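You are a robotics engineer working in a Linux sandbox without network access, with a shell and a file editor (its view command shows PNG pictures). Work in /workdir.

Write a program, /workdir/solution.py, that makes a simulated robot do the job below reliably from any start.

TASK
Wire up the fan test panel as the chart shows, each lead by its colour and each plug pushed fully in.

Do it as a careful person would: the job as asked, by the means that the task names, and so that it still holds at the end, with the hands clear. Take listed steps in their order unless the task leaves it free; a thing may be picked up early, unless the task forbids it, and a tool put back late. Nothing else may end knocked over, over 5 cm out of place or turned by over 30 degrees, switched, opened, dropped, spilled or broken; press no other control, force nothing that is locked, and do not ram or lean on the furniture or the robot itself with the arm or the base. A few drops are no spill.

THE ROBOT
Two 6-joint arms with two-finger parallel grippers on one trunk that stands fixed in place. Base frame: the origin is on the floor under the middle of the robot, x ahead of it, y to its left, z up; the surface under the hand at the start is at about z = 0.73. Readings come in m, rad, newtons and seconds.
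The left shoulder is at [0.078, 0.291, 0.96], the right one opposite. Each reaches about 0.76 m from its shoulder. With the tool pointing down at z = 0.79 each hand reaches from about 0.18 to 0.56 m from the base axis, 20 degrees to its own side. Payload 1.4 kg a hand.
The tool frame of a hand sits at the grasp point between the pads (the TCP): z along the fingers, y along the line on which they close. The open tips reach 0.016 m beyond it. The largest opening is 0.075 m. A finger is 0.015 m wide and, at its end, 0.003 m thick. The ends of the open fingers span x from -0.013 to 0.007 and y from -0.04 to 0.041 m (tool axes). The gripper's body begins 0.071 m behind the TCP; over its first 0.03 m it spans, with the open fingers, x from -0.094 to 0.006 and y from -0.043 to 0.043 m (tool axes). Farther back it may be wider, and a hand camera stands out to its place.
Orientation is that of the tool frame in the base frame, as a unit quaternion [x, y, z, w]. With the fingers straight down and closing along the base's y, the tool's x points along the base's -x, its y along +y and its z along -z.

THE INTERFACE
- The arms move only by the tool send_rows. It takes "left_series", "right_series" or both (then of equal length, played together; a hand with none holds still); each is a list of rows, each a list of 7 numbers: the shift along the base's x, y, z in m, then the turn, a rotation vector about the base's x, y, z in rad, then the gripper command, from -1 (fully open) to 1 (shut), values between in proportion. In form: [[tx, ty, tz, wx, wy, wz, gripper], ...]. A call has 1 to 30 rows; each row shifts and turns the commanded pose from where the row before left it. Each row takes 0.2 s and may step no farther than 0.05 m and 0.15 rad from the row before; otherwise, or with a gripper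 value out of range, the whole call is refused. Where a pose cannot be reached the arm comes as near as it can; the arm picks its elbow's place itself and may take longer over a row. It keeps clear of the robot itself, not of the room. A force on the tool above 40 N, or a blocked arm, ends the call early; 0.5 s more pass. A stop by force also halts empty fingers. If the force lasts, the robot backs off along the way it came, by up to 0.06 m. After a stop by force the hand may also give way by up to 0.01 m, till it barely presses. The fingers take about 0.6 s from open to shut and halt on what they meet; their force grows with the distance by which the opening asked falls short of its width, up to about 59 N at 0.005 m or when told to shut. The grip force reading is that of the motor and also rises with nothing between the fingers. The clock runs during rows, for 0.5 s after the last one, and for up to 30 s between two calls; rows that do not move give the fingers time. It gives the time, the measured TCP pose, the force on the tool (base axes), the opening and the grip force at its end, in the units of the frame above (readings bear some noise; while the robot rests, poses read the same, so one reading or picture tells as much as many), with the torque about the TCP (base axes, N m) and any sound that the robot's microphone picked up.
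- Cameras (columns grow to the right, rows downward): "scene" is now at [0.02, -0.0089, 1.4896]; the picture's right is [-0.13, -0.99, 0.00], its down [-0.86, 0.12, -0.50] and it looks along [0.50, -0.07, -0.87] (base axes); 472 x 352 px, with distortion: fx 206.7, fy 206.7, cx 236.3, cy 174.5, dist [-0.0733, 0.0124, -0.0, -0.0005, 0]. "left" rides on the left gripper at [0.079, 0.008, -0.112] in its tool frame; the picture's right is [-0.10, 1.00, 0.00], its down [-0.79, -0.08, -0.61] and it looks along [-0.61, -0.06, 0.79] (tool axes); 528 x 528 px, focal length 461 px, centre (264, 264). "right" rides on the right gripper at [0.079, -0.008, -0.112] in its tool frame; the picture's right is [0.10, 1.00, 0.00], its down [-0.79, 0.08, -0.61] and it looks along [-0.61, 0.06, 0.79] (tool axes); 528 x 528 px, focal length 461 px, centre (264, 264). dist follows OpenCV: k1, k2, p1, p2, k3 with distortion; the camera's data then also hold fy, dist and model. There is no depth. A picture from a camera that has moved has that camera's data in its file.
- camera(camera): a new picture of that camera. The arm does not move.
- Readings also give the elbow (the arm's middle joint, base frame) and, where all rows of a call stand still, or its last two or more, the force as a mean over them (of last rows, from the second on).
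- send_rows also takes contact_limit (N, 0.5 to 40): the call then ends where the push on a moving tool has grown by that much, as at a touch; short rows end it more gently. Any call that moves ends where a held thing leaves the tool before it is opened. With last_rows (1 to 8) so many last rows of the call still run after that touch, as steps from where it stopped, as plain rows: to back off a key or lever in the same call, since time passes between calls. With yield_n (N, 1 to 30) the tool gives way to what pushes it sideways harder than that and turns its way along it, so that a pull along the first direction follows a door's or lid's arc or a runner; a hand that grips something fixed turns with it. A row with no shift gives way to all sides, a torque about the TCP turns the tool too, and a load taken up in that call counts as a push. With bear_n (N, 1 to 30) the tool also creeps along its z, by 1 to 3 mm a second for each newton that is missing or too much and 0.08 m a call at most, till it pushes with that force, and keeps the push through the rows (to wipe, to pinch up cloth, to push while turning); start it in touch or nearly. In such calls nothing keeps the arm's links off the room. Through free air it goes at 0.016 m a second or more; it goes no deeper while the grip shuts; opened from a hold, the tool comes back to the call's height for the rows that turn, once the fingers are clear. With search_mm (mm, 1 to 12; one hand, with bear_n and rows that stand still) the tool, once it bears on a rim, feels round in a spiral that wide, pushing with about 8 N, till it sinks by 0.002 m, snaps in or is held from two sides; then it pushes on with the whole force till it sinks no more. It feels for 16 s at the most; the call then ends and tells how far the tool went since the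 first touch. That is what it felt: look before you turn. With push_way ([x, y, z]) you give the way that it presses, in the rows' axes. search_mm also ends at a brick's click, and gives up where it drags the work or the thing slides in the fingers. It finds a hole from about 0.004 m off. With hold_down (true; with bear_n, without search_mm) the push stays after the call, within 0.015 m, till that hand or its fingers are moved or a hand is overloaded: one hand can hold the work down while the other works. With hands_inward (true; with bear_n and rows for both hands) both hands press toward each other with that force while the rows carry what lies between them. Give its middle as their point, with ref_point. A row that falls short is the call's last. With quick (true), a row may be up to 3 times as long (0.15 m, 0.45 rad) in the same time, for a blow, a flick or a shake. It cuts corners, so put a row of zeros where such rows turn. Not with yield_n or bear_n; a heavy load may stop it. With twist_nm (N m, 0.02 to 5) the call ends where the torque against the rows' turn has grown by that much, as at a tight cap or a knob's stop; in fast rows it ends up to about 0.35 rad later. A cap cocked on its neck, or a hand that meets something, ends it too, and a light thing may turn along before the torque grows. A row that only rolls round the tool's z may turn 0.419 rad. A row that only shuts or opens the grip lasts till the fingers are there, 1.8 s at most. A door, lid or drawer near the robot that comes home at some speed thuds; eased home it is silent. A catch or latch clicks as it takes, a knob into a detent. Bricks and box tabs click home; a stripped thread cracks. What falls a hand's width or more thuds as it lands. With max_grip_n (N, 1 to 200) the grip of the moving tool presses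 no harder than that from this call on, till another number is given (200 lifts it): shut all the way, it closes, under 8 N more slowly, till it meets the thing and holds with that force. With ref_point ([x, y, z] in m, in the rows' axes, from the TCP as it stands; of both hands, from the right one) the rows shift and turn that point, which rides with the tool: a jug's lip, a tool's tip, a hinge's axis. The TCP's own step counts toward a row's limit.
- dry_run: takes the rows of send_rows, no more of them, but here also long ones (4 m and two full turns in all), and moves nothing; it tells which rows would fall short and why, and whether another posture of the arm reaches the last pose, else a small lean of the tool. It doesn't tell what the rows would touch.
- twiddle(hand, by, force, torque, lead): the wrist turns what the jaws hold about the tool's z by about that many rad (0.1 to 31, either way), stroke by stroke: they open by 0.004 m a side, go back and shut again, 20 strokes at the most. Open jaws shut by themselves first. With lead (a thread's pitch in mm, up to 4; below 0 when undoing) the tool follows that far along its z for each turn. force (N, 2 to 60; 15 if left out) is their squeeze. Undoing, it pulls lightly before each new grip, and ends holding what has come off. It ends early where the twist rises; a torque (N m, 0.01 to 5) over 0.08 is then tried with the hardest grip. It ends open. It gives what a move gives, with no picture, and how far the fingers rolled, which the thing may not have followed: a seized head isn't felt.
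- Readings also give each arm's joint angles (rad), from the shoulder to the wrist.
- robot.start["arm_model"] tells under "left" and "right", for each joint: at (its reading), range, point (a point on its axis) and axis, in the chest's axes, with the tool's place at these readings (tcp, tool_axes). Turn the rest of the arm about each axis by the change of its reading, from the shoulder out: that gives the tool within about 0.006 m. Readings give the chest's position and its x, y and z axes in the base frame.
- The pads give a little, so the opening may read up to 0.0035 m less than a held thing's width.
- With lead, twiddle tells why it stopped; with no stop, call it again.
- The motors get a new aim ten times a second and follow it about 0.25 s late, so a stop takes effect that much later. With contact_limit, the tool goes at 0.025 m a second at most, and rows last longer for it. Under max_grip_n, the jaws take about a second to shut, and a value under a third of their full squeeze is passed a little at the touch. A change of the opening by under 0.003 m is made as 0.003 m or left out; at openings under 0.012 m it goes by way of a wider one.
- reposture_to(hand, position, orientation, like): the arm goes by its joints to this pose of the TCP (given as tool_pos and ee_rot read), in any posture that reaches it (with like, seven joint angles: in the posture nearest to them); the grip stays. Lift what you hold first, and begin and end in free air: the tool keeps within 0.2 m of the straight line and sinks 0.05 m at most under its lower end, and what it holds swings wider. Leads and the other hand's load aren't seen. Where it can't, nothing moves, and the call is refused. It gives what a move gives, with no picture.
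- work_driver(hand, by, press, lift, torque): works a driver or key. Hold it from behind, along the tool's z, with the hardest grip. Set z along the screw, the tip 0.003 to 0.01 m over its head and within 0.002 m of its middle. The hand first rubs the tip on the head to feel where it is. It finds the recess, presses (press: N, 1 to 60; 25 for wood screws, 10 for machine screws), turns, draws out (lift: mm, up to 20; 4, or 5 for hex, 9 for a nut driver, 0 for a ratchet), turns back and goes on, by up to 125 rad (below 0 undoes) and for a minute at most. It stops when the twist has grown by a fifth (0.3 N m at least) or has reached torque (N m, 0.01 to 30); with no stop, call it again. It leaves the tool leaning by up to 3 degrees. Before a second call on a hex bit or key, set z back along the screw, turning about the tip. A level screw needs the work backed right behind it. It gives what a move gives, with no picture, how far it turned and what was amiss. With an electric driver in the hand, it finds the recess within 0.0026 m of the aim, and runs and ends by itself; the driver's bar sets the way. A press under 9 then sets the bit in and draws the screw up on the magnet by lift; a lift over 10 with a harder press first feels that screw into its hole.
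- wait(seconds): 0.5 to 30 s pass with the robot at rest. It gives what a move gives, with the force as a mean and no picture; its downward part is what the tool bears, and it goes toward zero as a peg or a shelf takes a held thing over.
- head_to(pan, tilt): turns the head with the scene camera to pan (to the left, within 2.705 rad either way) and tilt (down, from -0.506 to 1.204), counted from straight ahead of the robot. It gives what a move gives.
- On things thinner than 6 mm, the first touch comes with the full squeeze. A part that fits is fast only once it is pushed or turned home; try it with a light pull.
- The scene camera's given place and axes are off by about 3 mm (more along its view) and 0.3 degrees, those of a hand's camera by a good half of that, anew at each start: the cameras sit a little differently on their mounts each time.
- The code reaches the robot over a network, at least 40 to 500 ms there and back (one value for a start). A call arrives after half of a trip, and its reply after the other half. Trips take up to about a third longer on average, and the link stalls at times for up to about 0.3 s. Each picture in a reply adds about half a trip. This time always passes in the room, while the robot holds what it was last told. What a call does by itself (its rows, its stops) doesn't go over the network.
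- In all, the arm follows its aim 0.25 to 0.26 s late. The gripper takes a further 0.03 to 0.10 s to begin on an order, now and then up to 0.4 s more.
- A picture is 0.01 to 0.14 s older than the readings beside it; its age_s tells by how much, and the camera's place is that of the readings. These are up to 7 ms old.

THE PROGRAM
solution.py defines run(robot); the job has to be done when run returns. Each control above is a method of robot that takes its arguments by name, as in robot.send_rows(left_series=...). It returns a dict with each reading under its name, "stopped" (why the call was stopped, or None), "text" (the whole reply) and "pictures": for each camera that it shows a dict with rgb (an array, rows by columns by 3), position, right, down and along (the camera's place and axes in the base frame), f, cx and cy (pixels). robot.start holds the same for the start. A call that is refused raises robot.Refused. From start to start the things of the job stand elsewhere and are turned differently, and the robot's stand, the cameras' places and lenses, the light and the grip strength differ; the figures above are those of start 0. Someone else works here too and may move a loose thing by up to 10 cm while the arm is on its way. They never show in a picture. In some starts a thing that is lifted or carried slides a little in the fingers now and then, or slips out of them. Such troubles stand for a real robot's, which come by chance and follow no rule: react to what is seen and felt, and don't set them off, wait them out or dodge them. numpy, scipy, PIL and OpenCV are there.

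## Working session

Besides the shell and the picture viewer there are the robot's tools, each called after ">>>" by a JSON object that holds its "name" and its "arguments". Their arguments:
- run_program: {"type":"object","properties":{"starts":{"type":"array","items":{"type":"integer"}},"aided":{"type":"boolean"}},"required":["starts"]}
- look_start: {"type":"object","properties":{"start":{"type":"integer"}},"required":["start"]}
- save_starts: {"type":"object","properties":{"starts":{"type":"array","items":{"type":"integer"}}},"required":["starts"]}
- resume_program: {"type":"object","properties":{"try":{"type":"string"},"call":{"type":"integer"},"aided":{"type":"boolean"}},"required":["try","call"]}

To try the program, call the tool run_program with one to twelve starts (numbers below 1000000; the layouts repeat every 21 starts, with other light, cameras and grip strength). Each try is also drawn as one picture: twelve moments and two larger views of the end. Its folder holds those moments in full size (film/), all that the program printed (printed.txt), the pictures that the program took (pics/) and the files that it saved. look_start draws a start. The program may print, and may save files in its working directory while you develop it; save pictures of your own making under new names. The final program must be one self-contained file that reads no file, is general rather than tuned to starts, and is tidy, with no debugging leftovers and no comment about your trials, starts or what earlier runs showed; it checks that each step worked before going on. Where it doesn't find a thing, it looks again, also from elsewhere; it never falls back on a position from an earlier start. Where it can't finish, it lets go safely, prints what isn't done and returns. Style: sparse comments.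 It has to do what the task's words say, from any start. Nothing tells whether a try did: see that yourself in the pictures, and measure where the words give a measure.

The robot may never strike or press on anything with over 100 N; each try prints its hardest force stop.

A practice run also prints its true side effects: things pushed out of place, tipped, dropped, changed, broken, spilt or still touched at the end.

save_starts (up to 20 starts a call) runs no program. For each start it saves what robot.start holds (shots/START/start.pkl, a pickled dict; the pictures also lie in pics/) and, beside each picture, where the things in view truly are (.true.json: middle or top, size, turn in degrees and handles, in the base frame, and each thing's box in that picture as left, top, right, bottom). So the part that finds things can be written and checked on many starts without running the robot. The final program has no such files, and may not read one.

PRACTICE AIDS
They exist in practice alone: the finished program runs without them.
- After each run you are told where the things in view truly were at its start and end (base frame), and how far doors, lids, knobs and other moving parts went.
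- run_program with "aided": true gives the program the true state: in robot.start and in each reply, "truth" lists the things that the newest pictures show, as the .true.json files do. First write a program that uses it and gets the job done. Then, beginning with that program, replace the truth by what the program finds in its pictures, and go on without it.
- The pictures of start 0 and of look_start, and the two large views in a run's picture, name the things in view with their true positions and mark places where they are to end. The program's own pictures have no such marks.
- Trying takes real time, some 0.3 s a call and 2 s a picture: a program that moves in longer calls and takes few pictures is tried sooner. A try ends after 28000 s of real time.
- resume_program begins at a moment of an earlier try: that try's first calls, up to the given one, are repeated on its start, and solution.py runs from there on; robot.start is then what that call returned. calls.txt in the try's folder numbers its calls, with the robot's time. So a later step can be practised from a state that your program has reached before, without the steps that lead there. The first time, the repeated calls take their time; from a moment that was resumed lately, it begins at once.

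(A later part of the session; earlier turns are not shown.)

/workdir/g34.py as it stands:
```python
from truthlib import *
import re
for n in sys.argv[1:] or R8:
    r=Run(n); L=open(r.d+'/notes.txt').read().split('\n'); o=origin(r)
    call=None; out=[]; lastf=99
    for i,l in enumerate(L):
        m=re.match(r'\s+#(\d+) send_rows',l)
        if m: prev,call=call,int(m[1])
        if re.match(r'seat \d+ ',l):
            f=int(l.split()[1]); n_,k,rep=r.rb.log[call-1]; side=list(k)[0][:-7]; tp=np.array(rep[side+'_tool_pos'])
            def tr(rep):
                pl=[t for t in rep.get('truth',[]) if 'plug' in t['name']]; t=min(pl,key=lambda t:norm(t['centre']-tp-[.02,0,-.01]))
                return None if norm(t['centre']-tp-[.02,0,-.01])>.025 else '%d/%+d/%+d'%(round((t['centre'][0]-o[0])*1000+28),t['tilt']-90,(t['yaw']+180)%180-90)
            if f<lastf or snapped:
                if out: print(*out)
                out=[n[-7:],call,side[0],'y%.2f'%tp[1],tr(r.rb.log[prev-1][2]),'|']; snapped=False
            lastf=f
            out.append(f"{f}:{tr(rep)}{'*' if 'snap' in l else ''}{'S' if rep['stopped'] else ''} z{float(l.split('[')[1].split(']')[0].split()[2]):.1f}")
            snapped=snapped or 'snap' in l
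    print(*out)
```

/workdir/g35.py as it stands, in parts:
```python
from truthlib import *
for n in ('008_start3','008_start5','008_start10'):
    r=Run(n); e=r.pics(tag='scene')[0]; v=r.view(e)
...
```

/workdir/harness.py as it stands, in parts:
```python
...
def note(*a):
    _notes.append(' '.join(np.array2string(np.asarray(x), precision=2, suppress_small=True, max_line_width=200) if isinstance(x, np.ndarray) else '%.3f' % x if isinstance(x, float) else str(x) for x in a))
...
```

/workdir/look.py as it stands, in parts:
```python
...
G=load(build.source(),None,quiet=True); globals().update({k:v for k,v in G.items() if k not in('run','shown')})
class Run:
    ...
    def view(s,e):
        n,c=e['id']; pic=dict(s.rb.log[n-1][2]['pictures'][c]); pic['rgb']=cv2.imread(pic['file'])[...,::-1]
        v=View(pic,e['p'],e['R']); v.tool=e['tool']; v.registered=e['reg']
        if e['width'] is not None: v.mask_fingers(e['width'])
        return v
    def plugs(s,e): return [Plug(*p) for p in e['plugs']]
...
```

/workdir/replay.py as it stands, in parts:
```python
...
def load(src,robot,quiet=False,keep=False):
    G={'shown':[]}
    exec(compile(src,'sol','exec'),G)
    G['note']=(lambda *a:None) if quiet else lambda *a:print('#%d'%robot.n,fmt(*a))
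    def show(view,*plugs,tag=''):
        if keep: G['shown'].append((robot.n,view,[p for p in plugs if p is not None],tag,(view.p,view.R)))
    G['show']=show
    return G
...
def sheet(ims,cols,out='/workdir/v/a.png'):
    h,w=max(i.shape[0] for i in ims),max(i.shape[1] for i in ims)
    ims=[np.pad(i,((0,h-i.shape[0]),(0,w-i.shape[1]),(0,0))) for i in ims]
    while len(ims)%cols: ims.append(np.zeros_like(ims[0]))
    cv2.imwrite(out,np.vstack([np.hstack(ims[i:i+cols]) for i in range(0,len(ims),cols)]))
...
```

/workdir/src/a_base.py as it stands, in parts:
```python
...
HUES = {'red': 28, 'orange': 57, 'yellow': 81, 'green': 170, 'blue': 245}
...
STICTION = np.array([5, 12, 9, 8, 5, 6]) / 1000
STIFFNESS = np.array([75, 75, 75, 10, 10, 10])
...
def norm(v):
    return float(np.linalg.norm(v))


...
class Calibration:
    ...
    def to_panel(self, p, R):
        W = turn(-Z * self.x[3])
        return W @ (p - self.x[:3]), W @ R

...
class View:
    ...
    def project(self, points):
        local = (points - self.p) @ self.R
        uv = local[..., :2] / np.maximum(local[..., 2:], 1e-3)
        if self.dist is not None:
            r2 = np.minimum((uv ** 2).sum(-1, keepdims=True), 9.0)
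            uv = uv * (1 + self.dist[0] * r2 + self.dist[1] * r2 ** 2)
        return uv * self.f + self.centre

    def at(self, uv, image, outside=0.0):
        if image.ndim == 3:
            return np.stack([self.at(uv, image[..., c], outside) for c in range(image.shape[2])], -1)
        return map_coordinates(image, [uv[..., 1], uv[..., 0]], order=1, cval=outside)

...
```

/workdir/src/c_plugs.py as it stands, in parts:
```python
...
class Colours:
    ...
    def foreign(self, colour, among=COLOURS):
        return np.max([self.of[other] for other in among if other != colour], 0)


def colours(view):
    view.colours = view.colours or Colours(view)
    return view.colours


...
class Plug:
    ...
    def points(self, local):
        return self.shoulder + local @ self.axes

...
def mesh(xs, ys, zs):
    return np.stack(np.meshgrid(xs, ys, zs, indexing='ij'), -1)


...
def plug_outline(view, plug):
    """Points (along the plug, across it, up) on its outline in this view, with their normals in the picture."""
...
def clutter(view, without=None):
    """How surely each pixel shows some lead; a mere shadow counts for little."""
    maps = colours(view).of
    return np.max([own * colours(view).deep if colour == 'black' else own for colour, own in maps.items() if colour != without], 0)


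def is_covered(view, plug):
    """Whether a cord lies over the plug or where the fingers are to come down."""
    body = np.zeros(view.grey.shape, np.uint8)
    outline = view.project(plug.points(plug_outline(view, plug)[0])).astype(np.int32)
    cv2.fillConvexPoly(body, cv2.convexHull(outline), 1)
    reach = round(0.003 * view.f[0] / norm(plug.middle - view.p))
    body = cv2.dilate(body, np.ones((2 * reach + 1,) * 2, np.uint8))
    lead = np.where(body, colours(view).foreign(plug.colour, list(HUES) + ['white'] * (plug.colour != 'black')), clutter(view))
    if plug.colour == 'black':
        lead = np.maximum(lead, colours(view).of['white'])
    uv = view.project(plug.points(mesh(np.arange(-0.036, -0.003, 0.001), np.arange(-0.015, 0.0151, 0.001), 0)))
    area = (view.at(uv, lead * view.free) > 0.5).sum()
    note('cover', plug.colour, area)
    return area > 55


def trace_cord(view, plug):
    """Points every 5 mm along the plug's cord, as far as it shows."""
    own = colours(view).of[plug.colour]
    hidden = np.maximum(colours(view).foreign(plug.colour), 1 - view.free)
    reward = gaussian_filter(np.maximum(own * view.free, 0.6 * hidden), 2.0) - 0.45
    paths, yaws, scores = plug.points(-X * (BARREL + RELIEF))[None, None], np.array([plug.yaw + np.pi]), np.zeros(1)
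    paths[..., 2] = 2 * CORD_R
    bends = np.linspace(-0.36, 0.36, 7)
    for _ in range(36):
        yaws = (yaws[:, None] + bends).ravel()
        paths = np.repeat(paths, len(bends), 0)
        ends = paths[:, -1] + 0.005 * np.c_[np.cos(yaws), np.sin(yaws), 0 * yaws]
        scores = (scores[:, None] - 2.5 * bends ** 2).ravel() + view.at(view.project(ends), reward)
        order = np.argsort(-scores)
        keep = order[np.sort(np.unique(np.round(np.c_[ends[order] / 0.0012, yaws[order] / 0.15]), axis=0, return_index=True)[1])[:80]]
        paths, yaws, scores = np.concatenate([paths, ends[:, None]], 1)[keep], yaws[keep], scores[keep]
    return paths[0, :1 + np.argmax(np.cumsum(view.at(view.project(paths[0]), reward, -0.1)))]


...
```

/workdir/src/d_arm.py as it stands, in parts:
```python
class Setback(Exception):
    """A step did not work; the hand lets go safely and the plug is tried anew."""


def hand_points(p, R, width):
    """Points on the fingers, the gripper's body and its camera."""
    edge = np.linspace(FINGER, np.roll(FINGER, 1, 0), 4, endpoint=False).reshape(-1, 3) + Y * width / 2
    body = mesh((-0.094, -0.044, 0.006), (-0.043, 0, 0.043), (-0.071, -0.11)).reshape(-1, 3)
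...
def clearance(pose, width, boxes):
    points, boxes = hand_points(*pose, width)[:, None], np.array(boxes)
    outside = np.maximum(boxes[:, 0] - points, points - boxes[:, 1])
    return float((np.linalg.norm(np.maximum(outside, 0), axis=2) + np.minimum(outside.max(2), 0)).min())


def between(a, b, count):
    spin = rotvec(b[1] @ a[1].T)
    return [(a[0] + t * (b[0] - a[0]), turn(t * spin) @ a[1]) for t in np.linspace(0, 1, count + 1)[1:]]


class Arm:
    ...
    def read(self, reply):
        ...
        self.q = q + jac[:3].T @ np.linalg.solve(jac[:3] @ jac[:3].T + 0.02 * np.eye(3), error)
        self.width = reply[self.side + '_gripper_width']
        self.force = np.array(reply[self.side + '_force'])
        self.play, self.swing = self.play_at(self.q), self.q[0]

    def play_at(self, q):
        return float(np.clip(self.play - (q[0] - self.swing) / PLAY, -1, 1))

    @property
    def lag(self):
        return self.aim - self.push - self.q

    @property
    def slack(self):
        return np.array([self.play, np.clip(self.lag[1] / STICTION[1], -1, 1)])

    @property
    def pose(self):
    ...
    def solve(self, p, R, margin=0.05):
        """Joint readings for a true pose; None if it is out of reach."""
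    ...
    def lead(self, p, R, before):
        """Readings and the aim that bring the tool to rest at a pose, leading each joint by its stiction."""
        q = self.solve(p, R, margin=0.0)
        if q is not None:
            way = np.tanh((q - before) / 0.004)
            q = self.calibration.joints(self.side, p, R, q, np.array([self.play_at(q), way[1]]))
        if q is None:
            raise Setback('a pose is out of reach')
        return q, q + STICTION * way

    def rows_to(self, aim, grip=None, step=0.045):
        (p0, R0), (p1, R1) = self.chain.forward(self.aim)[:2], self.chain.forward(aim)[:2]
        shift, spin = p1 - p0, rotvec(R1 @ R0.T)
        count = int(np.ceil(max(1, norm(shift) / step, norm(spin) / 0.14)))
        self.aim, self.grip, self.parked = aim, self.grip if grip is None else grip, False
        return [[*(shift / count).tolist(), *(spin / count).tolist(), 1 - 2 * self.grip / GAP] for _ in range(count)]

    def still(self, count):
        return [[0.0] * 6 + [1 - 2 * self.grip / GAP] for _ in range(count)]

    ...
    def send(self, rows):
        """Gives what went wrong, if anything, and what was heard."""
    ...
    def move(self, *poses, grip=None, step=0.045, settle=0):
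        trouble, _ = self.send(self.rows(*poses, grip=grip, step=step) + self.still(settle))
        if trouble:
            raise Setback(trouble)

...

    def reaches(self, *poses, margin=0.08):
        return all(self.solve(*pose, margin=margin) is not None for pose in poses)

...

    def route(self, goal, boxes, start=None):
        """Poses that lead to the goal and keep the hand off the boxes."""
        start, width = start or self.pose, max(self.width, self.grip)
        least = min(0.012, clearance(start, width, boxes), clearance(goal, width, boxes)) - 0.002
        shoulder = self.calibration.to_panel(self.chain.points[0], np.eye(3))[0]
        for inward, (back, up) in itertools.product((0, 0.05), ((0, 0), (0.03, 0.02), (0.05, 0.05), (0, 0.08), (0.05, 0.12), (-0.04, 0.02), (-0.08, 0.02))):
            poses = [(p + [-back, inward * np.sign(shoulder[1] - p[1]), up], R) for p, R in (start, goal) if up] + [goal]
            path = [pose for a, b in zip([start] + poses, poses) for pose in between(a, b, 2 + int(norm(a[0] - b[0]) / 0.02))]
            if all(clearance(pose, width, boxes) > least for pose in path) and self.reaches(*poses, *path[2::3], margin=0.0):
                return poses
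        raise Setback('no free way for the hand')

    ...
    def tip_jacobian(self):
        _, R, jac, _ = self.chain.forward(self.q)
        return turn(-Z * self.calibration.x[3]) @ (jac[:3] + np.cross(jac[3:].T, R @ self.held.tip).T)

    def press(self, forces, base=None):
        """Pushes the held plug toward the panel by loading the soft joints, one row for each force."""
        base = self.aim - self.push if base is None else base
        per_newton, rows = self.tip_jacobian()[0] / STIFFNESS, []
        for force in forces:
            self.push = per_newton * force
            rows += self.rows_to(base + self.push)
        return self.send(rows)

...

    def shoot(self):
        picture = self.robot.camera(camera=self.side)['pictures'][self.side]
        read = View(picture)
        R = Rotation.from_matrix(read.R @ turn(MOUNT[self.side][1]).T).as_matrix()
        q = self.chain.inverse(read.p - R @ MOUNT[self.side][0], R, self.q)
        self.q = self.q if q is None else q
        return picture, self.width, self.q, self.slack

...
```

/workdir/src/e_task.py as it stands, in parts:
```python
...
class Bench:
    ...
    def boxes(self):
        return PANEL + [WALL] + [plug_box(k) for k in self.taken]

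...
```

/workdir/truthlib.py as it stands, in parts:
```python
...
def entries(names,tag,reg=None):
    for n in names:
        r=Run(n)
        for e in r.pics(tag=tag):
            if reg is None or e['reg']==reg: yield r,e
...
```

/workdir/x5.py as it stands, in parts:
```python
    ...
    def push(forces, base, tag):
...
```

```bash
cd /workdir && awk '/#190 send/,/#232 /' runs/011_start2/notes.txt | grep -vE '^\s+#|fits|look' | cut -c1-190 | head -75
```

```text
      left at [-52.46 -70.59  49.88] lag [ -0.89  28.68 -36.34  12.16  -2.81  -1.47] F [-6.6  7.2  0.6] w 11.900 
held [-19.05  -0.43  26.59] [-0.84  0.    0.54] tip [ -5.82 -70.75  39.85]
steer [-5.82  4.25 -2.15] error [ 1.59 -1.86]
      left at [-50.87 -69.56  48.24] lag [ -0.8   24.74 -29.38  10.34   4.92   1.39] F [-2.4  2.3  1.1] w 11.900 
steer [-5.91  5.34 -3.68] error [ 0.6  -0.35]
      left at [-46.24 -68.16  50.05] lag [  3.38  23.48 -24.39  17.    -6.5    1.51] F [-3.7  1.   0.6] w 11.900 
held [-19.12  -0.39  26.51] [-0.84 -0.    0.54] tip [ -0.92 -68.58  39.96]
steer [-0.92  6.42 -2.04] error [-6.42  2.04]
      left at [-46.94 -70.18  50.75] lag [  6.77  -8.59 -24.22  18.74 -23.25   1.53] F [ 6.1 -8.9 -3.5] w 11.900 
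steer [-1.91  4.7  -0.72] error [-4.7   0.72]
      left at [-46.92 -74.46  54.79] lag [  8.78  -6.82 -23.88  23.57 -24.05   1.45] F [ 4.2 -6.4 -1.7] w 11.900 
steer [-1.95 -0.26  3.04] error [ 0.26 -3.04]
      left at [-46.75 -74.71  55.25] lag [  8.92  15.61 -27.61  27.87 -23.14   1.56] F [ 2.2 -4.3 -0.8] w 11.900 
steer [-1.77 -0.55  3.57] error [ 0.55 -3.57]
      left at [-46.28 -73.81  54.05] lag [ 11.22  15.57 -32.4   33.09 -21.2    0.54] F [ 6.9 -7.3 -1.7] w 11.900 
test touched -1.775 tip [-1.31  0.42  2.34] 
      left at [-55.51 -71.02  51.25] lag [ -2.48  32.48 -43.05  17.03   1.14  -2.43] F [-6.2  5.7  0.6] w 11.900 
held [-20.37  -0.19  27.76] [-0.84 -0.01  0.54] tip [ -7.33 -70.91  40.33]
steer [-7.33  4.09 -1.67] error [ 3.22 -3.25]
      left at [-53.97 -68.23  47.57] lag [ -0.75  26.3  -34.84  11.92   7.85  -0.42] F [-9.8  8.4 -0.3] w 11.900 
steer [-7.53  6.77 -5.65] error [0.73 0.73]
      left at [-53.58 -68.07  47.31] lag [ -0.13 -10.74 -33.17  11.76  10.41  -0.37] F [-1.3  0.8 -2.2] w 11.900 
steer [-7.14  6.95 -5.9 ] error [0.15 1.21]
      left at [-53.46 -68.2   49.99] lag [ -0.13  -8.32 -32.92   8.06  10.44  -0.41] F [-1.4  0.4 -2.8] w 11.900 
steer [-7.    6.82 -3.17] error [ 0.15 -1.46]
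      left at [-46.08 -66.76  56.36] lag [  5.12  -1.37 -32.07  22.9   -8.73   1.77] F [-2.9  1.9 -1.1] w 11.900 
held [-20.27  -0.21  27.71] [-0.84 -0.    0.54] tip [  0.69 -67.09  45.77]
steer [0.69 7.91 3.77] error [-7.91 -3.77]
      left at [-46.76 -70.48  56.06] lag [ 10.    13.92 -32.62  31.12 -28.11   3.54] F [-3.1  1.7  1.4] w 11.900 
steer [-0.24  4.28  3.65] error [-4.28 -3.65]
      left at [-47.2  -74.73  56.6 ] lag [ 10.21  17.32 -30.73  38.4  -36.73   1.5 ] F [-0.8  0.  -0.4] w 11.900 
steer [-0.75 -0.56  3.9 ] error [ 0.56 -3.9 ]
      left at [-47.74 -75.98  56.42] lag [ 10.51  22.66 -28.44  37.7  -29.45   1.62] F [-10.6   9.1   0.5] w 11.900 
steer [-1.35 -2.05  3.49] error [ 2.05 -3.49]
      left at [-46.74 -75.36  57.57] lag [ 14.67  23.48 -24.49  33.73 -21.19   4.56] F [ 2.1 -3.1 -1.1] w 11.900 
test touched -1.350 tip [-0.4  -1.58  4.45] 
      left at [-57.66 -70.51  49.02] lag [ -2.2   25.67 -38.01  11.34   1.88  -1.02] F [-8.6  9.1  1.3] w 11.900 
held [-21.28  -0.34  28.98] [-0.85 -0.01  0.53] tip [ -7.68 -70.56  37.82]
steer [-7.68  4.44 -5.98] error [3.23 0.88]
      left at [-54.92 -69.41  52.48] lag [ -0.36  -7.88 -25.55   0.14   9.46  -0.96] F [ 4.7 -6.1 -1.6] w 11.900 
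steer [-7.06  5.42 -2.96] error [ 1.64 -1.74]
      left at [-53.31 -69.55  54.1 ] lag [ -1.07  12.92 -24.98   4.37   8.68   0.99] F [ 2.6 -4.2 -0.4] w 11.900 
steer [-5.35  5.34 -0.91] error [ 0.01 -2.68]
      left at [-53.48 -69.57  53.73] lag [ -1.72  17.66 -25.13   4.49   8.63   0.98] F [-0.2  1.2  0.8] w 11.900 
steer [-5.52  5.32 -1.3 ] error [ 0.21 -2.41]
      left at [-46.24 -67.55  56.3 ] lag [  4.62  17.66 -23.56  22.07 -12.13   0.86] F [-2.5  2.4  1. ] w 11.900 
held [-21.24  -0.35  28.88] [-0.85 -0.01  0.53] tip [  2.14 -67.39  45.85]
steer [2.14 7.61 2.05] error [-7.61 -2.05]
      left at [-47.05 -70.53  55.67] lag [  8.87  -8.3  -19.93  23.74 -31.11   0.97] F [ 2.  -2.8 -2.8] w 11.900 
steer [0.94 4.44 1.31] error [-4.44 -1.31]
      left at [-46.94 -76.58  60.96] lag [ 10.    -4.05 -15.09  28.44 -28.35   0.98] F [ 5.9 -7.4 -1.7] w 11.900 
steer [ 0.98 -2.56  6.31] error [ 2.56 -6.31]
      left at [-46.47 -75.59  61.28] lag [  6.57  20.53 -16.66  28.64   0.75  -1.01] F [-7.1  6.3  1. ] w 11.900 
steer [ 1.52 -1.23  6.94] error [ 1.23 -6.94]
      left at [-46.4  -74.47  60.1 ] lag [  9.22  20.71 -21.72  32.5   -0.45   2.04] F [ 5.1 -7.9 -0.1] w 11.900 
test touched 1.520 tip [ 1.59 -0.12  7.56] 
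      left at [-55.31 -70.71  50.06] lag [ -2.29  35.9  -57.32  31.54  -1.55   0.67] F [-6.5  5.9  0.2] w 11.900 
held [-20.74  -0.24  28.19] [-0.84 -0.01  0.54] tip [ -6.4  -70.65  39.01]
steer [-6.4   4.35 -1.19] error [ 2.   -3.04]
      left at [-54.16 -69.04  46.92] lag [ -0.36  27.39 -41.28  19.74   8.69   0.63] F [-7.6  6.5  1.4] w 11.900 
steer [-7.32  6.03 -5.17] error [1.23 0.49]
      left at [-53.98 -68.83  48.94] lag [ -0.58  -9.38 -31.4    7.36  11.26   0.68] F [ 2.1 -2.8 -3.5] w 11.900 
steer [-7.16  6.32 -3.19] error [ 0.78 -1.38]
      left at [-52.8  -68.46  50.45] lag [  0.    12.74 -31.44   8.66   9.06   0.66] F [ 4.1 -4.2 -1.1] w 11.900 
steer [-5.9   6.82 -1.41] error [-0.97 -2.36]
      left at [-45.91 -66.48  53.31] lag [  6.13  12.1  -25.56  19.83  -7.63   0.58] F [-1.8  2.  -0.9] w 11.900 
held [-20.75  -0.29  28.17] [-0.84 -0.    0.54] tip [  1.34 -65.83  41.81]
steer [1.34 9.17 1.61] error [-9.17 -1.61]
      left at [-47.62 -71.17  52.32] lag [  8.47  -9.23 -24.82  26.73 -30.31   0.64] F [-0.8  0.5 -2.7] w 11.900 
steer [-0.66  3.82  0.81] error [-3.82 -0.81]
      left at [-46.89 -75.04  56.27] lag [ 11.88  -5.62 -22.4   31.56 -27.84   0.67] F [-2.8  1.7 -1.3] w 11.900 
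steer [ 0.   -0.73  4.47] error [ 0.73 -4.47]
      left at [-46.71 -75.44  57.58] lag [  9.65  18.37 -23.38  32.53 -30.97   0.53] F [-0.3 -0.3 -0.2] w 11.900 
steer [ 0.21 -1.13  5.94] error [ 1.13 -5.94]
      left at [-46.62 -76.24  58.35] lag [ 11.46  19.35 -22.28  33.13 -25.05   2.72] F [ 2.4 -3.7 -0.2] w 11.900 
```

```bash
cd /workdir && cat x5.py; cat runs/012_start4/printed.txt | cut -c1-200 | head -60; python3 g34.py 011_start2 011_start4 | cut -c1-200
```

```text
def run(robot):
    job = restore(robot)
    arm = next(a for a in job.arms if a.held)
    k = int(np.argmin(abs(SOCKET_Y - arm.tip[1])))
    def push(forces, base, tag):
        jac, rows = arm.tip_jacobian(), []
        for f in forces:
            arm.push = np.array(f) @ jac / STIFFNESS
            rows += arm.rows_to(base + arm.push)
        r = robot.send_rows(**{arm.side + '_series': rows})
        trouble = arm.take_in(r)
        tp = np.array(r[arm.side + '_tool_pos'])
        t = min([t for t in r['truth'] if 'plug' in t['name']], key=lambda t: norm(t['centre'] - tp - [.02, 0, -.01]))
        pitch = np.degrees(np.arcsin(arm.pose[1][0, 2]))
        print(tag, forces[-1], 'tip', ((arm.tip - socket(k)) * 1000).round(1), 'pitch %.1f' % pitch, 'true', t['centre'], t['tilt'], t['yaw'], 'F', r[arm.side + '_force'], r[arm.side + '_ft_torque'], (arm.lag * 1000).round(), r.get('heard'), trouble)
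        return 'snap' in str(r.get('heard'))
    base = arm.lead(*plug_pose(arm.held, socket(k) + X * 0.008), arm.q)[0]
    push([[1, 0, 0]], base, 'rest')
    push([[5, 0, 0], [8, 0, 0]], base, 'in')
    for fz in (0, -2, -4, -6, -4, -2, 0, 2):
        push([[10, 0, fz]], base, 'low')
    push([[14, 0, 0], [18, 0, 0], [21, 0, 0]], base, 'ramp')
    for fz in (-1, -2, -3, -4, -5, -6, -7, -8):
        if push([[21, 0, fz]], base, 'sweep'):
            break
    push([[12, 0, -2], [5, 0, 0], [1, 0, 0]], base, 'off')
state off by 0.0003464101615138415
rest [1, 0, 0] tip [5.4 0.5 1. ] pitch 35.8 true [0.527, -0.145, 0.772] 90 -90.0 F [-4.3, -2.3, -2.0] [-0.03, 0.04, 0.0] [  1.  13. -25.  22.   6.  -0.] None None
in [8, 0, 0] tip [7.4 0.8 2.3] pitch 36.2 true [0.527, -0.145, 0.772] 90 -90.0 F [-8.9, 0.1, -0.8] [-0.02, 0.29, -0.03] [  2.  12. -22.  25.   4.   0.] None None
low [10, 0, 0] tip [9.2 0.8 2.5] pitch 36.3 true [0.528, -0.145, 0.772] 90 -90.0 F [-10.5, -0.9, -3.1] [0.03, 0.25, -0.01] [  3.   9. -17.  27.   5.  -1.] None None
low [10, 0, -2] tip [9.4 0.5 2.2] pitch 36.4 true [0.528, -0.145, 0.772] 90 -90.0 F [-7.9, 0.2, 0.4] [-0.01, 0.37, 0.01] [  4.   8. -17.  28.   5.   2.] None None
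low [10, 0, -4] tip [10.6  0.5  1.1] pitch 36.4 true [0.53, -0.145, 0.772] 90 -90.0 F [-15.9, -2.2, 2.6] [0.1, -0.1, 0.04] [  5.   3. -12.  29.   6.   2.] None None
low [10, 0, -6] tip [10.2  0.4  0.5] pitch 36.2 true [0.53, -0.145, 0.772] 90 -90.0 F [-14.5, -1.9, 4.8] [0.14, -0.21, 0.03] [  5.   2. -10.  25.   6.   2.] None None
low [10, 0, -4] tip [10.7  0.6  0.9] pitch 36.3 true [0.53, -0.145, 0.772] 90 -90.0 F [-16.2, -2.3, 3.1] [0.02, -0.2, 0.0] [ 5.  2. -9. 26.  6. -0.] None None
low [10, 0, -2] tip [11.2  0.6  1.5] pitch 36.4 true [0.53, -0.145, 0.772] 90 -90.0 F [-13.8, -1.5, -0.2] [0.08, -0.08, 0.0] [ 5.  2. -8. 26.  6. -0.] None None
low [10, 0, 0] tip [11.7  0.6  1.8] pitch 36.5 true [0.53, -0.145, 0.772] 90 -90.0 F [-16.2, -2.5, -0.6] [0.09, 0.01, 0.01] [ 5.  2. -7. 27.  5. -0.] None None
low [10, 0, 2] tip [8.8 0.1 0.3] pitch 35.8 true [0.53, -0.145, 0.772] 90 -90.0 F [-1.0, 0.0, -1.4] [-0.06, 0.08, -0.02] [-1.  0. -1.  2. -0.  2.] None stopped in row 1 (right hand): the arm was block
ramp [21, 0, 0] tip [10.   0.7  0.8] pitch 35.9 true [0.531, -0.145, 0.772] 90 -90.0 F [-2.2, -0.3, -2.4] [-0.09, 0.31, 0.05] [-2. -1. -0.  2.  0. -0.] None stopped in row 5 (right hand): the arm was 
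sweep [21, 0, -1] tip [10.   0.6  1.1] pitch 36.2 true [0.531, -0.145, 0.772] 90 -90.0 F [-0.8, -1.1, -2.7] [-0.06, 0.3, 0.06] [-0. -0. -1.  1.  1.  2.] None stopped in row 5 (right hand): the arm was
sweep [21, 0, -2] tip [10.   0.5  1.2] pitch 36.1 true [0.532, -0.145, 0.772] 90 -90.0 F [-1.6, -1.0, -3.0] [-0.12, 0.31, 0.01] [-2.  0. -1.  2. -0.  2.] None stopped in row 5 (right hand): the arm wa
sweep [21, 0, -3] tip [16.   0.9  3.1] pitch 37.3 true [0.532, -0.145, 0.772] 90 -90.0 F [-31.9, -6.2, 3.4] [0.25, -0.05, 0.04] [ 9. -1. -5. 44.  7. -3.] None None
sweep [21, 0, -4] tip [15.8  0.2  3.1] pitch 37.1 true [0.532, -0.145, 0.772] 90 -90.0 F [-22.1, -2.3, 3.6] [0.12, 0.15, 0.05] [ 8. -2. -0. 35.  4. -3.] None None
sweep [21, 0, -5] tip [15.5  0.1  2.8] pitch 37.0 true [0.532, -0.145, 0.772] 90 -90.0 F [-27.2, -3.0, 4.0] [0.1, -0.12, 0.02] [ 8. -3.  0. 34.  4. -3.] None None
sweep [21, 0, -6] tip [15.5 -0.3  2.9] pitch 37.0 true [0.532, -0.145, 0.772] 90 -90.0 F [-20.6, -1.4, 3.1] [0.11, 0.06, 0.03] [ 7. -2. -1. 34.  3. -1.] None None
sweep [21, 0, -7] tip [15.3 -0.3  2.6] pitch 36.9 true [0.532, -0.145, 0.772] 90 -90.0 F [-20.3, -1.6, 4.2] [0.13, -0.06, -0.03] [ 7. -3.  0. 33.  3. -1.] None None
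sweep [21, 0, -8] tip [15.1 -0.4  2.6] pitch 36.9 true [0.532, -0.145, 0.772] 90 -90.0 F [-14.2, 0.8, 5.3] [-0.02, 0.15, 0.04] [ 7. -2. -1. 34.  3. -1.] None None
off [1, 0, 0] tip [11.1 -1.1  1. ] pitch 36.2 true [0.532, -0.145, 0.772] 90 -90.0 F [-3.1, -1.5, -0.6] [0.0, 0.03, 0.1] [ 3.  2. -7. 22.  6.  2.] None None
_start2 57 r y-0.20 8/+3/+0 | 21:12/+2/+0 z0.1 24:14/+1/+0* z-0.5
_start2 80 l y0.19 8/+3/+0 | 21:10/+1/+0 z1.4 24:14/-2/+0* z2.6
_start2 103 l y0.31 8/-2/+0 | 21:10/-3/+0 z4.0 24:14/-2/+0* z3.6
_start2 124 l y0.16 8/+3/+0 | 21:12/-1/+0 z2.1 24:14/-1/+0* z3.1
_start2 153 l y-0.04 6/+1/+0 | 21:10/+0/+0 z0.9 24:11/+0/+0 z1.6 27:14/-1/+0* z1.6
_start2 177 l y0.12 9/+1/-1 | 21:14/-2/+0* z4.2
_start2 404 l y-0.08 8/+1/+0 | 21:11/+0/+0 z0.9 24:14/+1/+0* z0.9
_start2 426 r y-0.00 None | 21:None z3.3 24:None z2.9 27:None* z3.0
_start2 467 r y-0.16 None | 21:None z4.1 24:None z3.4 27:NoneS z3.6 30:NoneS z3.0 34:NoneS z2.9 34:NoneS z2.5 38:NoneS z2.1
_start2 568 r y-0.27 None | 21:None z3.5 24:NoneS z3.1 27:NoneS z3.1 30:NoneS z2.8 34:NoneS z2.9 34:NoneS z3.0 38:NoneS z2.7
_start2 597 r y-0.16 None | 24:None*S z1.1
_start2 605 r y-0.27 None | 24:NoneS z0.6 30:None*S z2.4
_start2 657 r y-0.31 9/-2/+0 | 21:10/-3/+0 z3.3 24:10/-3/+0S z2.8 27:10/-3/+0S z2.8 30:10/-3/+0S z2.4 34:10/-3/+0S z2.0 34:10/-3/+0S z2.0 38:10/-3/+0S z2.1
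_start2 725 l y0.07 5/+3/+0 | 21:10/-2/+1 z4.1 24:10/-2/+1 z3.5 27:10/-2/+1 z3.2 30:14/-2/+1*S z2.6
_start2 766 r y-0.12 8/+3/+0 | 21:10/+2/+0 z-0.2 24:13/+2/+0* z0.3
_start2 803 l y0.27 None | 21:None z-0.3 24:None z0.5 27:None*S z0.1
_start2 828 r y-0.27 None | 24:NoneS z0.9 30:NoneS z0.6 34:NoneS z1.7
_start2 840 r y-0.31 10/+0/-1 | 24:14/-1/+0*S z1.9
_start2 862 r y-0.27 None | 24:NoneS z1.1 30:NoneS z3.4 34:NoneS z3.5
_start4 30 r y-0.15 5/+2/+0 | 21:9/-4/+0 z4.4 24:9/-4/+0 z3.6 27:9/-4/+0S z2.9 30:9/-4/+0S z2.5 34:9/-4/+0S z2.1 34:9/-4/+0S z2.2 38:10/-3/+0S z2.3
_start4 92 r y-0.26 8/+3/+0 | 21:10/-1/+0 z2.6 24:10/-2/+0 z2.8 27:10/-2/+0S z2.2 30:10/-3/+0S z2.3 34:10/-3/+0S z2.4 34:14/-2/+0*S z2.5
_start4 142 r y0.01 9/+0/-1 | 21:14/-2/+0* z3.4
_start4 203 l y0.16 9/+1/+0 | 21:14/+0/+0* z2.4
_start4 225 l y-0.03 9/+1/+1 | 21:14/+0/+1* z1.7
_start4 243 l y0.35 9/-2/+1 | 21:9/-3/+1 z4.0 24:10/-3/+1S z3.2 27:10/-3/+1S z3.3 30:10/-3/+1S z3.1 34:10/-3/+1S z3.0 34:14/-2/+1*S z3.1
_start4 288 l y0.24 7/+2/+0 | 21:10/-2/+0 z2.9 24:11/-3/+0 z2.4 27:11/-3/+0S z1.7 30:14/-2/+0*S z1.4
_start4 368 r y0.05 None | 21:None z5.0 24:None z4.3 27:None z4.2 30:NoneS z3.6 34:None*S z3.0
_start4 424 r y-0.11 None | 21:None* z2.6
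_start4 456 r y-0.22 None | 21:None* z0.9
_start4 476 r y-0.15 9/+2/+1 | 24:11/+1/+0S z1.0 30:14/-2/+0*S z3.6
_start4 504 l y0.13 9/+2/+1 | 21:13/-2/+1* z5.1
_start4 556 l y-0.07 8/+2/+1 | 21:10/-2/+1 z4.5 24:10/-2/+1 z3.8 27:10/-2/+1 z3.1 30:14/-1/+1* z2.9
```

```bash
cd /workdir && cat > g45.py <<'E'
from look import *
for n in('011_start2','011_start4'):
    L=[l for l in pickle.load(open(f'v/fails_{n}.pkl','rb'))[3]]
    for held in (False,True):
        lag=np.array([l[1] for l in L if l[4]==held and l[3]>.035])
        print(n,held,len(lag),np.sort(abs(lag[:,3:5]).max(1))[-12:]*1000)
E
python3 g45.py; cat g37.py; cat ends.py; cat truthlib.py | head -30
```

```text
011_start2 False 119 [ 22.86  23.34  23.68  24.4   24.77  25.32  26.86  29.45  29.69  29.74  30.71 122.33]
011_start2 True 67 [19.22 19.42 19.88 21.29 24.28 25.41 26.56 26.72 31.54 42.71 43.76 58.04]
011_start4 False 108 [29.54 31.   32.05 32.54 33.33 33.59 33.84 33.84 37.49 37.71 50.02 51.14]
011_start4 True 39 [ 17.08  18.28  18.53  19.65  20.75  21.18  23.45  25.9   26.34  37.05  69.   139.87]
from truthlib import *
import time
for n in R8:
    r=Run(n); rb=Fake(r.d); G2=load(build.source(),rb,True); job=G2['Wiring'](rb)
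    job.find_panel(); o=job.order()
    cost={(a,b):G2['hindrance'](job.sockets(a),job.places[b][:2]) for a,b in itertools.permutations(COLOURS,2)}
    print(n,o,{a[:3]+'>'+b[:3]:round(float(cost[a,b]),1) for a,b in itertools.combinations(o,2) if cost[a,b]>.25})
job.overview=lambda *a:None
t=time.time(); p=job.places['blue'][0]; print(p.shoulder,job.free_spot(p,1,G2['Hold'](job.arms[1])).shoulder,time.time()-t)
t=time.time(); print(job.free_spot(p,6,G2['Hold'](job.arms[1],.23,.07)).shoulder,time.time()-t)
import sys,glob,cv2,os
from replay import sheet
ims=[]
for d in sys.argv[1:]:
    f=sorted(glob.glob(f'runs/{d}/pics/*_scene.png'),key=lambda f:int(os.path.basename(f).split('_')[0]))[-1]
    im=cv2.resize(cv2.imread(f)[135:285,70:400],None,fx=2.5,fy=2.5,interpolation=cv2.INTER_CUBIC); cv2.putText(im,d,(5,18),0,.6,(0,255,255),2); ims.append(im)
sheet(ims,2)
from look import *
import functools
def origin(r):
    """true panel origin in the base frame, from seated plugs"""
    if hasattr(r,'o'): return r.o
    seen=[t for n,k,x in r.rb.log if isinstance(x,dict) for t in x.get('truth',[]) if 'plug' in t['name'] and abs(t['centre'][2]-.772)<.0006]
    est=[l for l in open(r.d+'/notes.txt') if l.startswith('panel')][-1]
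    est=np.array([float(v) for v in est.split('[')[1].split(']')[0].split()])/1000
    r.o=np.array([round(est[0]/.01)*.01,round(est[1]/.01)*.01,.73])
    c=np.array([t['centre'] for t in seen if abs(t['centre'][0]+.014-est[0])<.012])
    if len(c):
        dy=c[:,1,None]-SOCKET_Y-est[1]; dy=dy[np.arange(len(c)),abs(dy).argmin(1)]
        r.o=np.array([np.median(c[:,0])+.014,est[1]+np.median(dy),.73])
    return r.o
def true_plugs(r,e,colour=None):
    out=[]
    for t in r.truth(e) or []:
        if 'plug' in t['name'] and (colour is None or t['name'].startswith(colour)):
            c=np.array(t['centre'])-origin(r); way=heading(np.radians(t['yaw']+90)); 
            if way[0]<0: way=-way
            p=Plug(t['name'].split()[0],c+way*.01375,way,1.0); p.c=c; p.tilt=t['tilt']; out.append(p)
    return out
def entries(names,tag,reg=None):
    for n in names:
        r=Run(n)
        for e in r.pics(tag=tag):
            if reg is None or e['reg']==reg: yield r,e
R8=[f'008_start{s}' for s in (0,2,3,4,5,10)]
```

```bash
cd /workdir && cp -r src src_v2 && python3 - <<'E'
import re
s=open('src/d_arm.py').read()
s=s.replace('''    """A step did not work; the hand lets go safely and the plug is tried anew."""
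''','''    """A step did not work; the hand lets go safely and the plug is tried anew."""


class Caught(Setback):
    """The carried lead hangs on something."""
''')
s=s.replace('''    @property
    def slack(self):''','''    def stiction(self, q):
        return np.maximum(STICTION, 0.0016 * abs(self.chain.load(q)))

    @property
    def slack(self):''')
s=s.replace("return q, q + STICTION * way","return q, q + self.stiction(q) * way")
a=s.index("    def reaches(self")
s=s[:a]+'''    def haul(self, *poses):
        """Like move, but in stages, and back to where it began if the lead in the hand comes taut."""
        way, done = [self.pose], 1
        for pose in poses:
            way += between(way[-1], pose, 1 + int(norm(pose[0] - way[-1][0]) / 0.1))
        for k in range(1, len(way)):
            if k == len(way) - 1 or norm(way[k + 1][0] - way[done - 1][0]) > 0.1:
                self.move(*way[done:k + 1], step=0.03)
                done = k + 1
                if abs(self.lag[3:5]).max() > 0.09:
                    self.move(*way[k - 1::-1], step=0.03)
                    raise Caught('the lead is caught')

'''+s[a:]
a=s.index("    def route(self"); b=s.index("    @property\n    def tip(self)")
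s=s[:a]+'''    def ways(self, start, goal):
        """Ways to the goal: straight, by raised or drawn-back corners, and at last along the joints' own arcs."""
        shoulder = self.calibration.to_panel(self.chain.points[0], np.eye(3))[0]
        for curved, inward, (back, up) in itertools.product((False, True), (0, 0.05), DETOURS):
            ends = [(p + [-back, inward * np.sign(shoulder[1] - p[1]), up], R) if up else (p, R) for p, R in (start, goal)]
            if not curved:
                yield ends * bool(up) + [goal]
            elif self.reaches(*ends, margin=0.0):
                arc = np.linspace(*(self.solve(*end, margin=0.0) for end in ends), 6)
                yield [self.calibration.pose(self.side, q, np.zeros(2)) for q in arc] + [goal]

    def route(self, goal, boxes, start=None):
        """Poses that lead to the goal and keep the hand off the boxes."""
        start, width = start or self.pose, max(self.width, self.grip)
        least = min(0.012, clearance(start, width, boxes), clearance(goal, width, boxes)) - 0.002
        for poses in self.ways(start, goal):
            path = [pose for a, b in zip([start] + poses, poses) for pose in between(a, b, 2 + int(norm(a[0] - b[0]) / 0.02))]
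            if all(clearance(pose, width, boxes) > least for pose in path) and self.reaches(*poses, *path[2::3], margin=0.0):
                return poses
        raise Setback('no free way for the hand')

'''+s[b:]
a=s.index("    def press(self"); b=s.index("    def shoot(self)")
s=s[:a]+'''    def loaded(self, base, ahead, up=0.0):
        """Rows that make the pin bear with this force, by winding up the soft joints from the base."""
        self.push = np.array([ahead, 0, up]) @ self.tip_jacobian() / STIFFNESS
        return self.rows_to(base + self.push)

    def press(self, force):
        if self.send(self.loaded(self.aim - self.push, force) + self.still(1))[0]:
            raise Setback('stopped in front of the socket')

    def nudge(self, changes):
        """Turns single joints a little, allowing for their stiction."""
        aim, stiction = self.aim.copy(), self.stiction(self.q)
        for j, change in changes.items():
            way = np.sign(change)
            aim[j] = self.q[j] + self.push[j] + change + way * max(0.7 * stiction[j], way * self.lag[j])
        if self.send(self.rows_to(aim))[0]:
            raise Setback('stopped in front of the socket')

    def steer(self, goal):
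        """In free air, aims the pin so that a press, which bends the wrist, takes it to the goal."""
        joints, tolerance = [4, 1], np.array([0.0006, 0.002])
        for _ in range(4):
            jac, tip = self.tip_jacobian(), self.tip
            bend = jac[:, 3:5] @ jac[0, 3:5]
            slope = bend[1:] / bend[0]
            error = (goal - tip)[1:] + slope * tip[0]
            note('steer', (tip - goal) * 1000, 'error', error * 1000)
            if (abs(error) < tolerance).all():
                return
            changes = np.linalg.solve(jac[1:, joints] - np.outer(slope, jac[0, joints]), error)
            self.nudge({j: change for j, change, off in zip(joints, changes, abs(error) >= tolerance) if off})

    def slide(self, height):
        """Draws the touching pin up or down the face till it is at that height or sinks in."""
        start = self.tip
        way = np.sign(height - start[2])
        for _ in range(6):
            note('slide', self.tip[0] * 1000, (self.tip[2] - height) * 1000)
            if way * (height - self.tip[2]) < 0.001 or self.tip[0] > start[0] + 0.0015:
                return
            self.nudge({1: way * 0.002 / self.tip_jacobian()[2, 1]})

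'''+s[b:]
s='''DETOURS = (0, 0), (0.03, 0.02), (0.05, 0.05), (0, 0.08), (0.05, 0.12), (-0.04, 0.02), (-0.08, 0.02)


'''+s
open('src/d_arm.py','w').write(s)

s=open('src/c_plugs.py').read()
a=s.index("def is_covered"); b=s.index("def trace_cord")
s=s[:a]+'''def is_covered(view, plug):
    """Whether a cord lies over the plug or where the fingers are to come down."""
    body = np.zeros(view.grey.shape, np.uint8)
    outline = view.project(plug.points(plug_outline(view, plug)[0])).astype(np.int32)
    cv2.fillConvexPoly(body, cv2.convexHull(outline), 1)
    margin = np.ones((2 * round(0.003 * view.f[0] / norm(plug.middle - view.p)) + 1,) * 2, np.uint8)
    # Along the outline, the plug's own shadow passes for a black cord.
    rim = cv2.dilate(body, margin) > cv2.erode(body, margin)
    lead = np.where(rim, colours(view).foreign(plug.colour, [*HUES, 'white']),
                    np.where(body, clutter(view, plug.colour), clutter(view)))
    uv = view.project(plug.points(mesh(np.arange(-0.036, -0.003, 0.001), np.arange(-0.015, 0.0151, 0.001), 0)))
    area = (view.at(uv, lead * view.free) > 0.5).sum()
    note('cover', plug.colour, area)
    return area > 55


'''+s[b:]
open('src/c_plugs.py','w').write(s)
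E
cat > g46.py <<'E'
from truthlib import *
G3=load('\n\n'.join(open(f).read() for f in sorted(glob.glob('src_v2/*.py'))),None,True)
out=[]; old=[]
G['note']=lambda *a:out.append(a[2]) if a[0]=='cover' else None
G3['note']=lambda *a:old.append(a[2]) if a[0]=='cover' else None
ims=[]
for r,e in entries(['011_start2','011_start4','008_start3','008_start10'],'lying'):
    if len(ims)>=30: break
    v=r.view(e)
    for p in r.plugs(e)[:2]:
        is_covered(v,p); G3['is_covered'](v,p)
        if abs(out[-1]-old[-1])>8 and max(out[-1],old[-1])>35:
            u=v.project(p.middle).astype(int); im=np.pad(v.rgb,((60,60),(60,60),(0,0)))[u[1]:u[1]+120,u[0]:u[0]+120][::-1,::-1,::-1].astype(np.uint8)
            im=cv2.resize(im,None,fx=1.6,fy=1.6); cv2.putText(im,f'{p.colour} {old[-1]}>{out[-1]}',(3,14),0,.5,(0,255,255),1); ims.append(im)
print(len(out),len(ims)); sheet(ims,6)
E
python3 g46.py
```

```text
135 1
```

View /workdir/v/a.png

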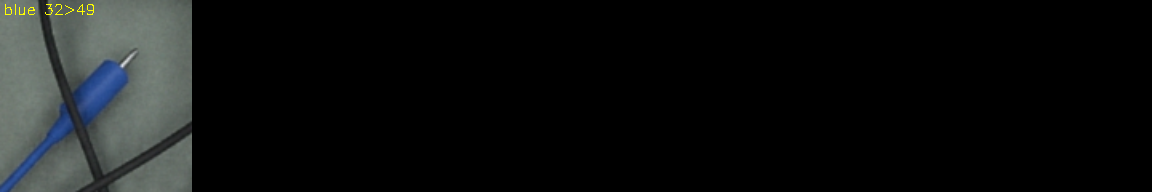

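```bash
cd /workdir && cat > g46.py <<'E'
from truthlib import *
out=[]
G['note']=lambda *a:out.append(a[2]) if a[0]=='cover' else None
ims=[]
for r,e in entries(['011_start2','011_start4','008_start3','008_start10','008_start5','008_start0'],'lying'):
    v=r.view(e)
    for p in r.plugs(e)[:2]:
        is_covered(v,p)
        if 15<out[-1]<85 and len(ims)<24:
            u=v.project(p.middle).astype(int); im=np.pad(v.rgb,((60,60),(60,60),(0,0)))[u[1]:u[1]+120,u[0]:u[0]+120][::-1,::-1,::-1].astype(np.uint8)
            im=cv2.resize(im,None,fx=1.4,fy=1.4); cv2.putText(im,f'{p.colour} {out[-1]}',(3,14),0,.5,(0,255,255),1); ims.append((out[-1],im))
print(np.sort(out)); sheet([i for _,i in sorted(ims,key=lambda t:t[0])],8)
E
python3 g46.py
```

```text
[  0   0   0   0   0   0   0   0   0   0   0   0   0   0   0   0   0   0   0   0   0   0   0   0   0   0   0   0   0   0   0   0   0   0   0   0   0   0   0   0   0   0   0   0   0   0   0   0   0
   0   0   0   0   0   0   0   0   0   0   0   0   0   0   0   0   0   0   0   0   0   0   0   0   0   0   0   0   0   0   0   0   0   0   0   0   0   0   0   0   0   0   0   0   0   0   0   0   0
   0   0   0   0   0   0   0   0   0   0   0   0   0   0   0   0   0   0   0   0   0   0   0   0   0   0   0   0   0   0   0   0   0   0   0   0   0   0   0   0   0   0   0   0   0   0   0   0   0
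   1   1   4   9  11  12  12  14  15  17  19  22  23  27  35  36  45  49  51  65  74  90  94  94  99 109 115 115 116 129 137 142 159 161 170 173 183 192 203 206 241 246 249 250 253 260 276 280 292
 348]
```

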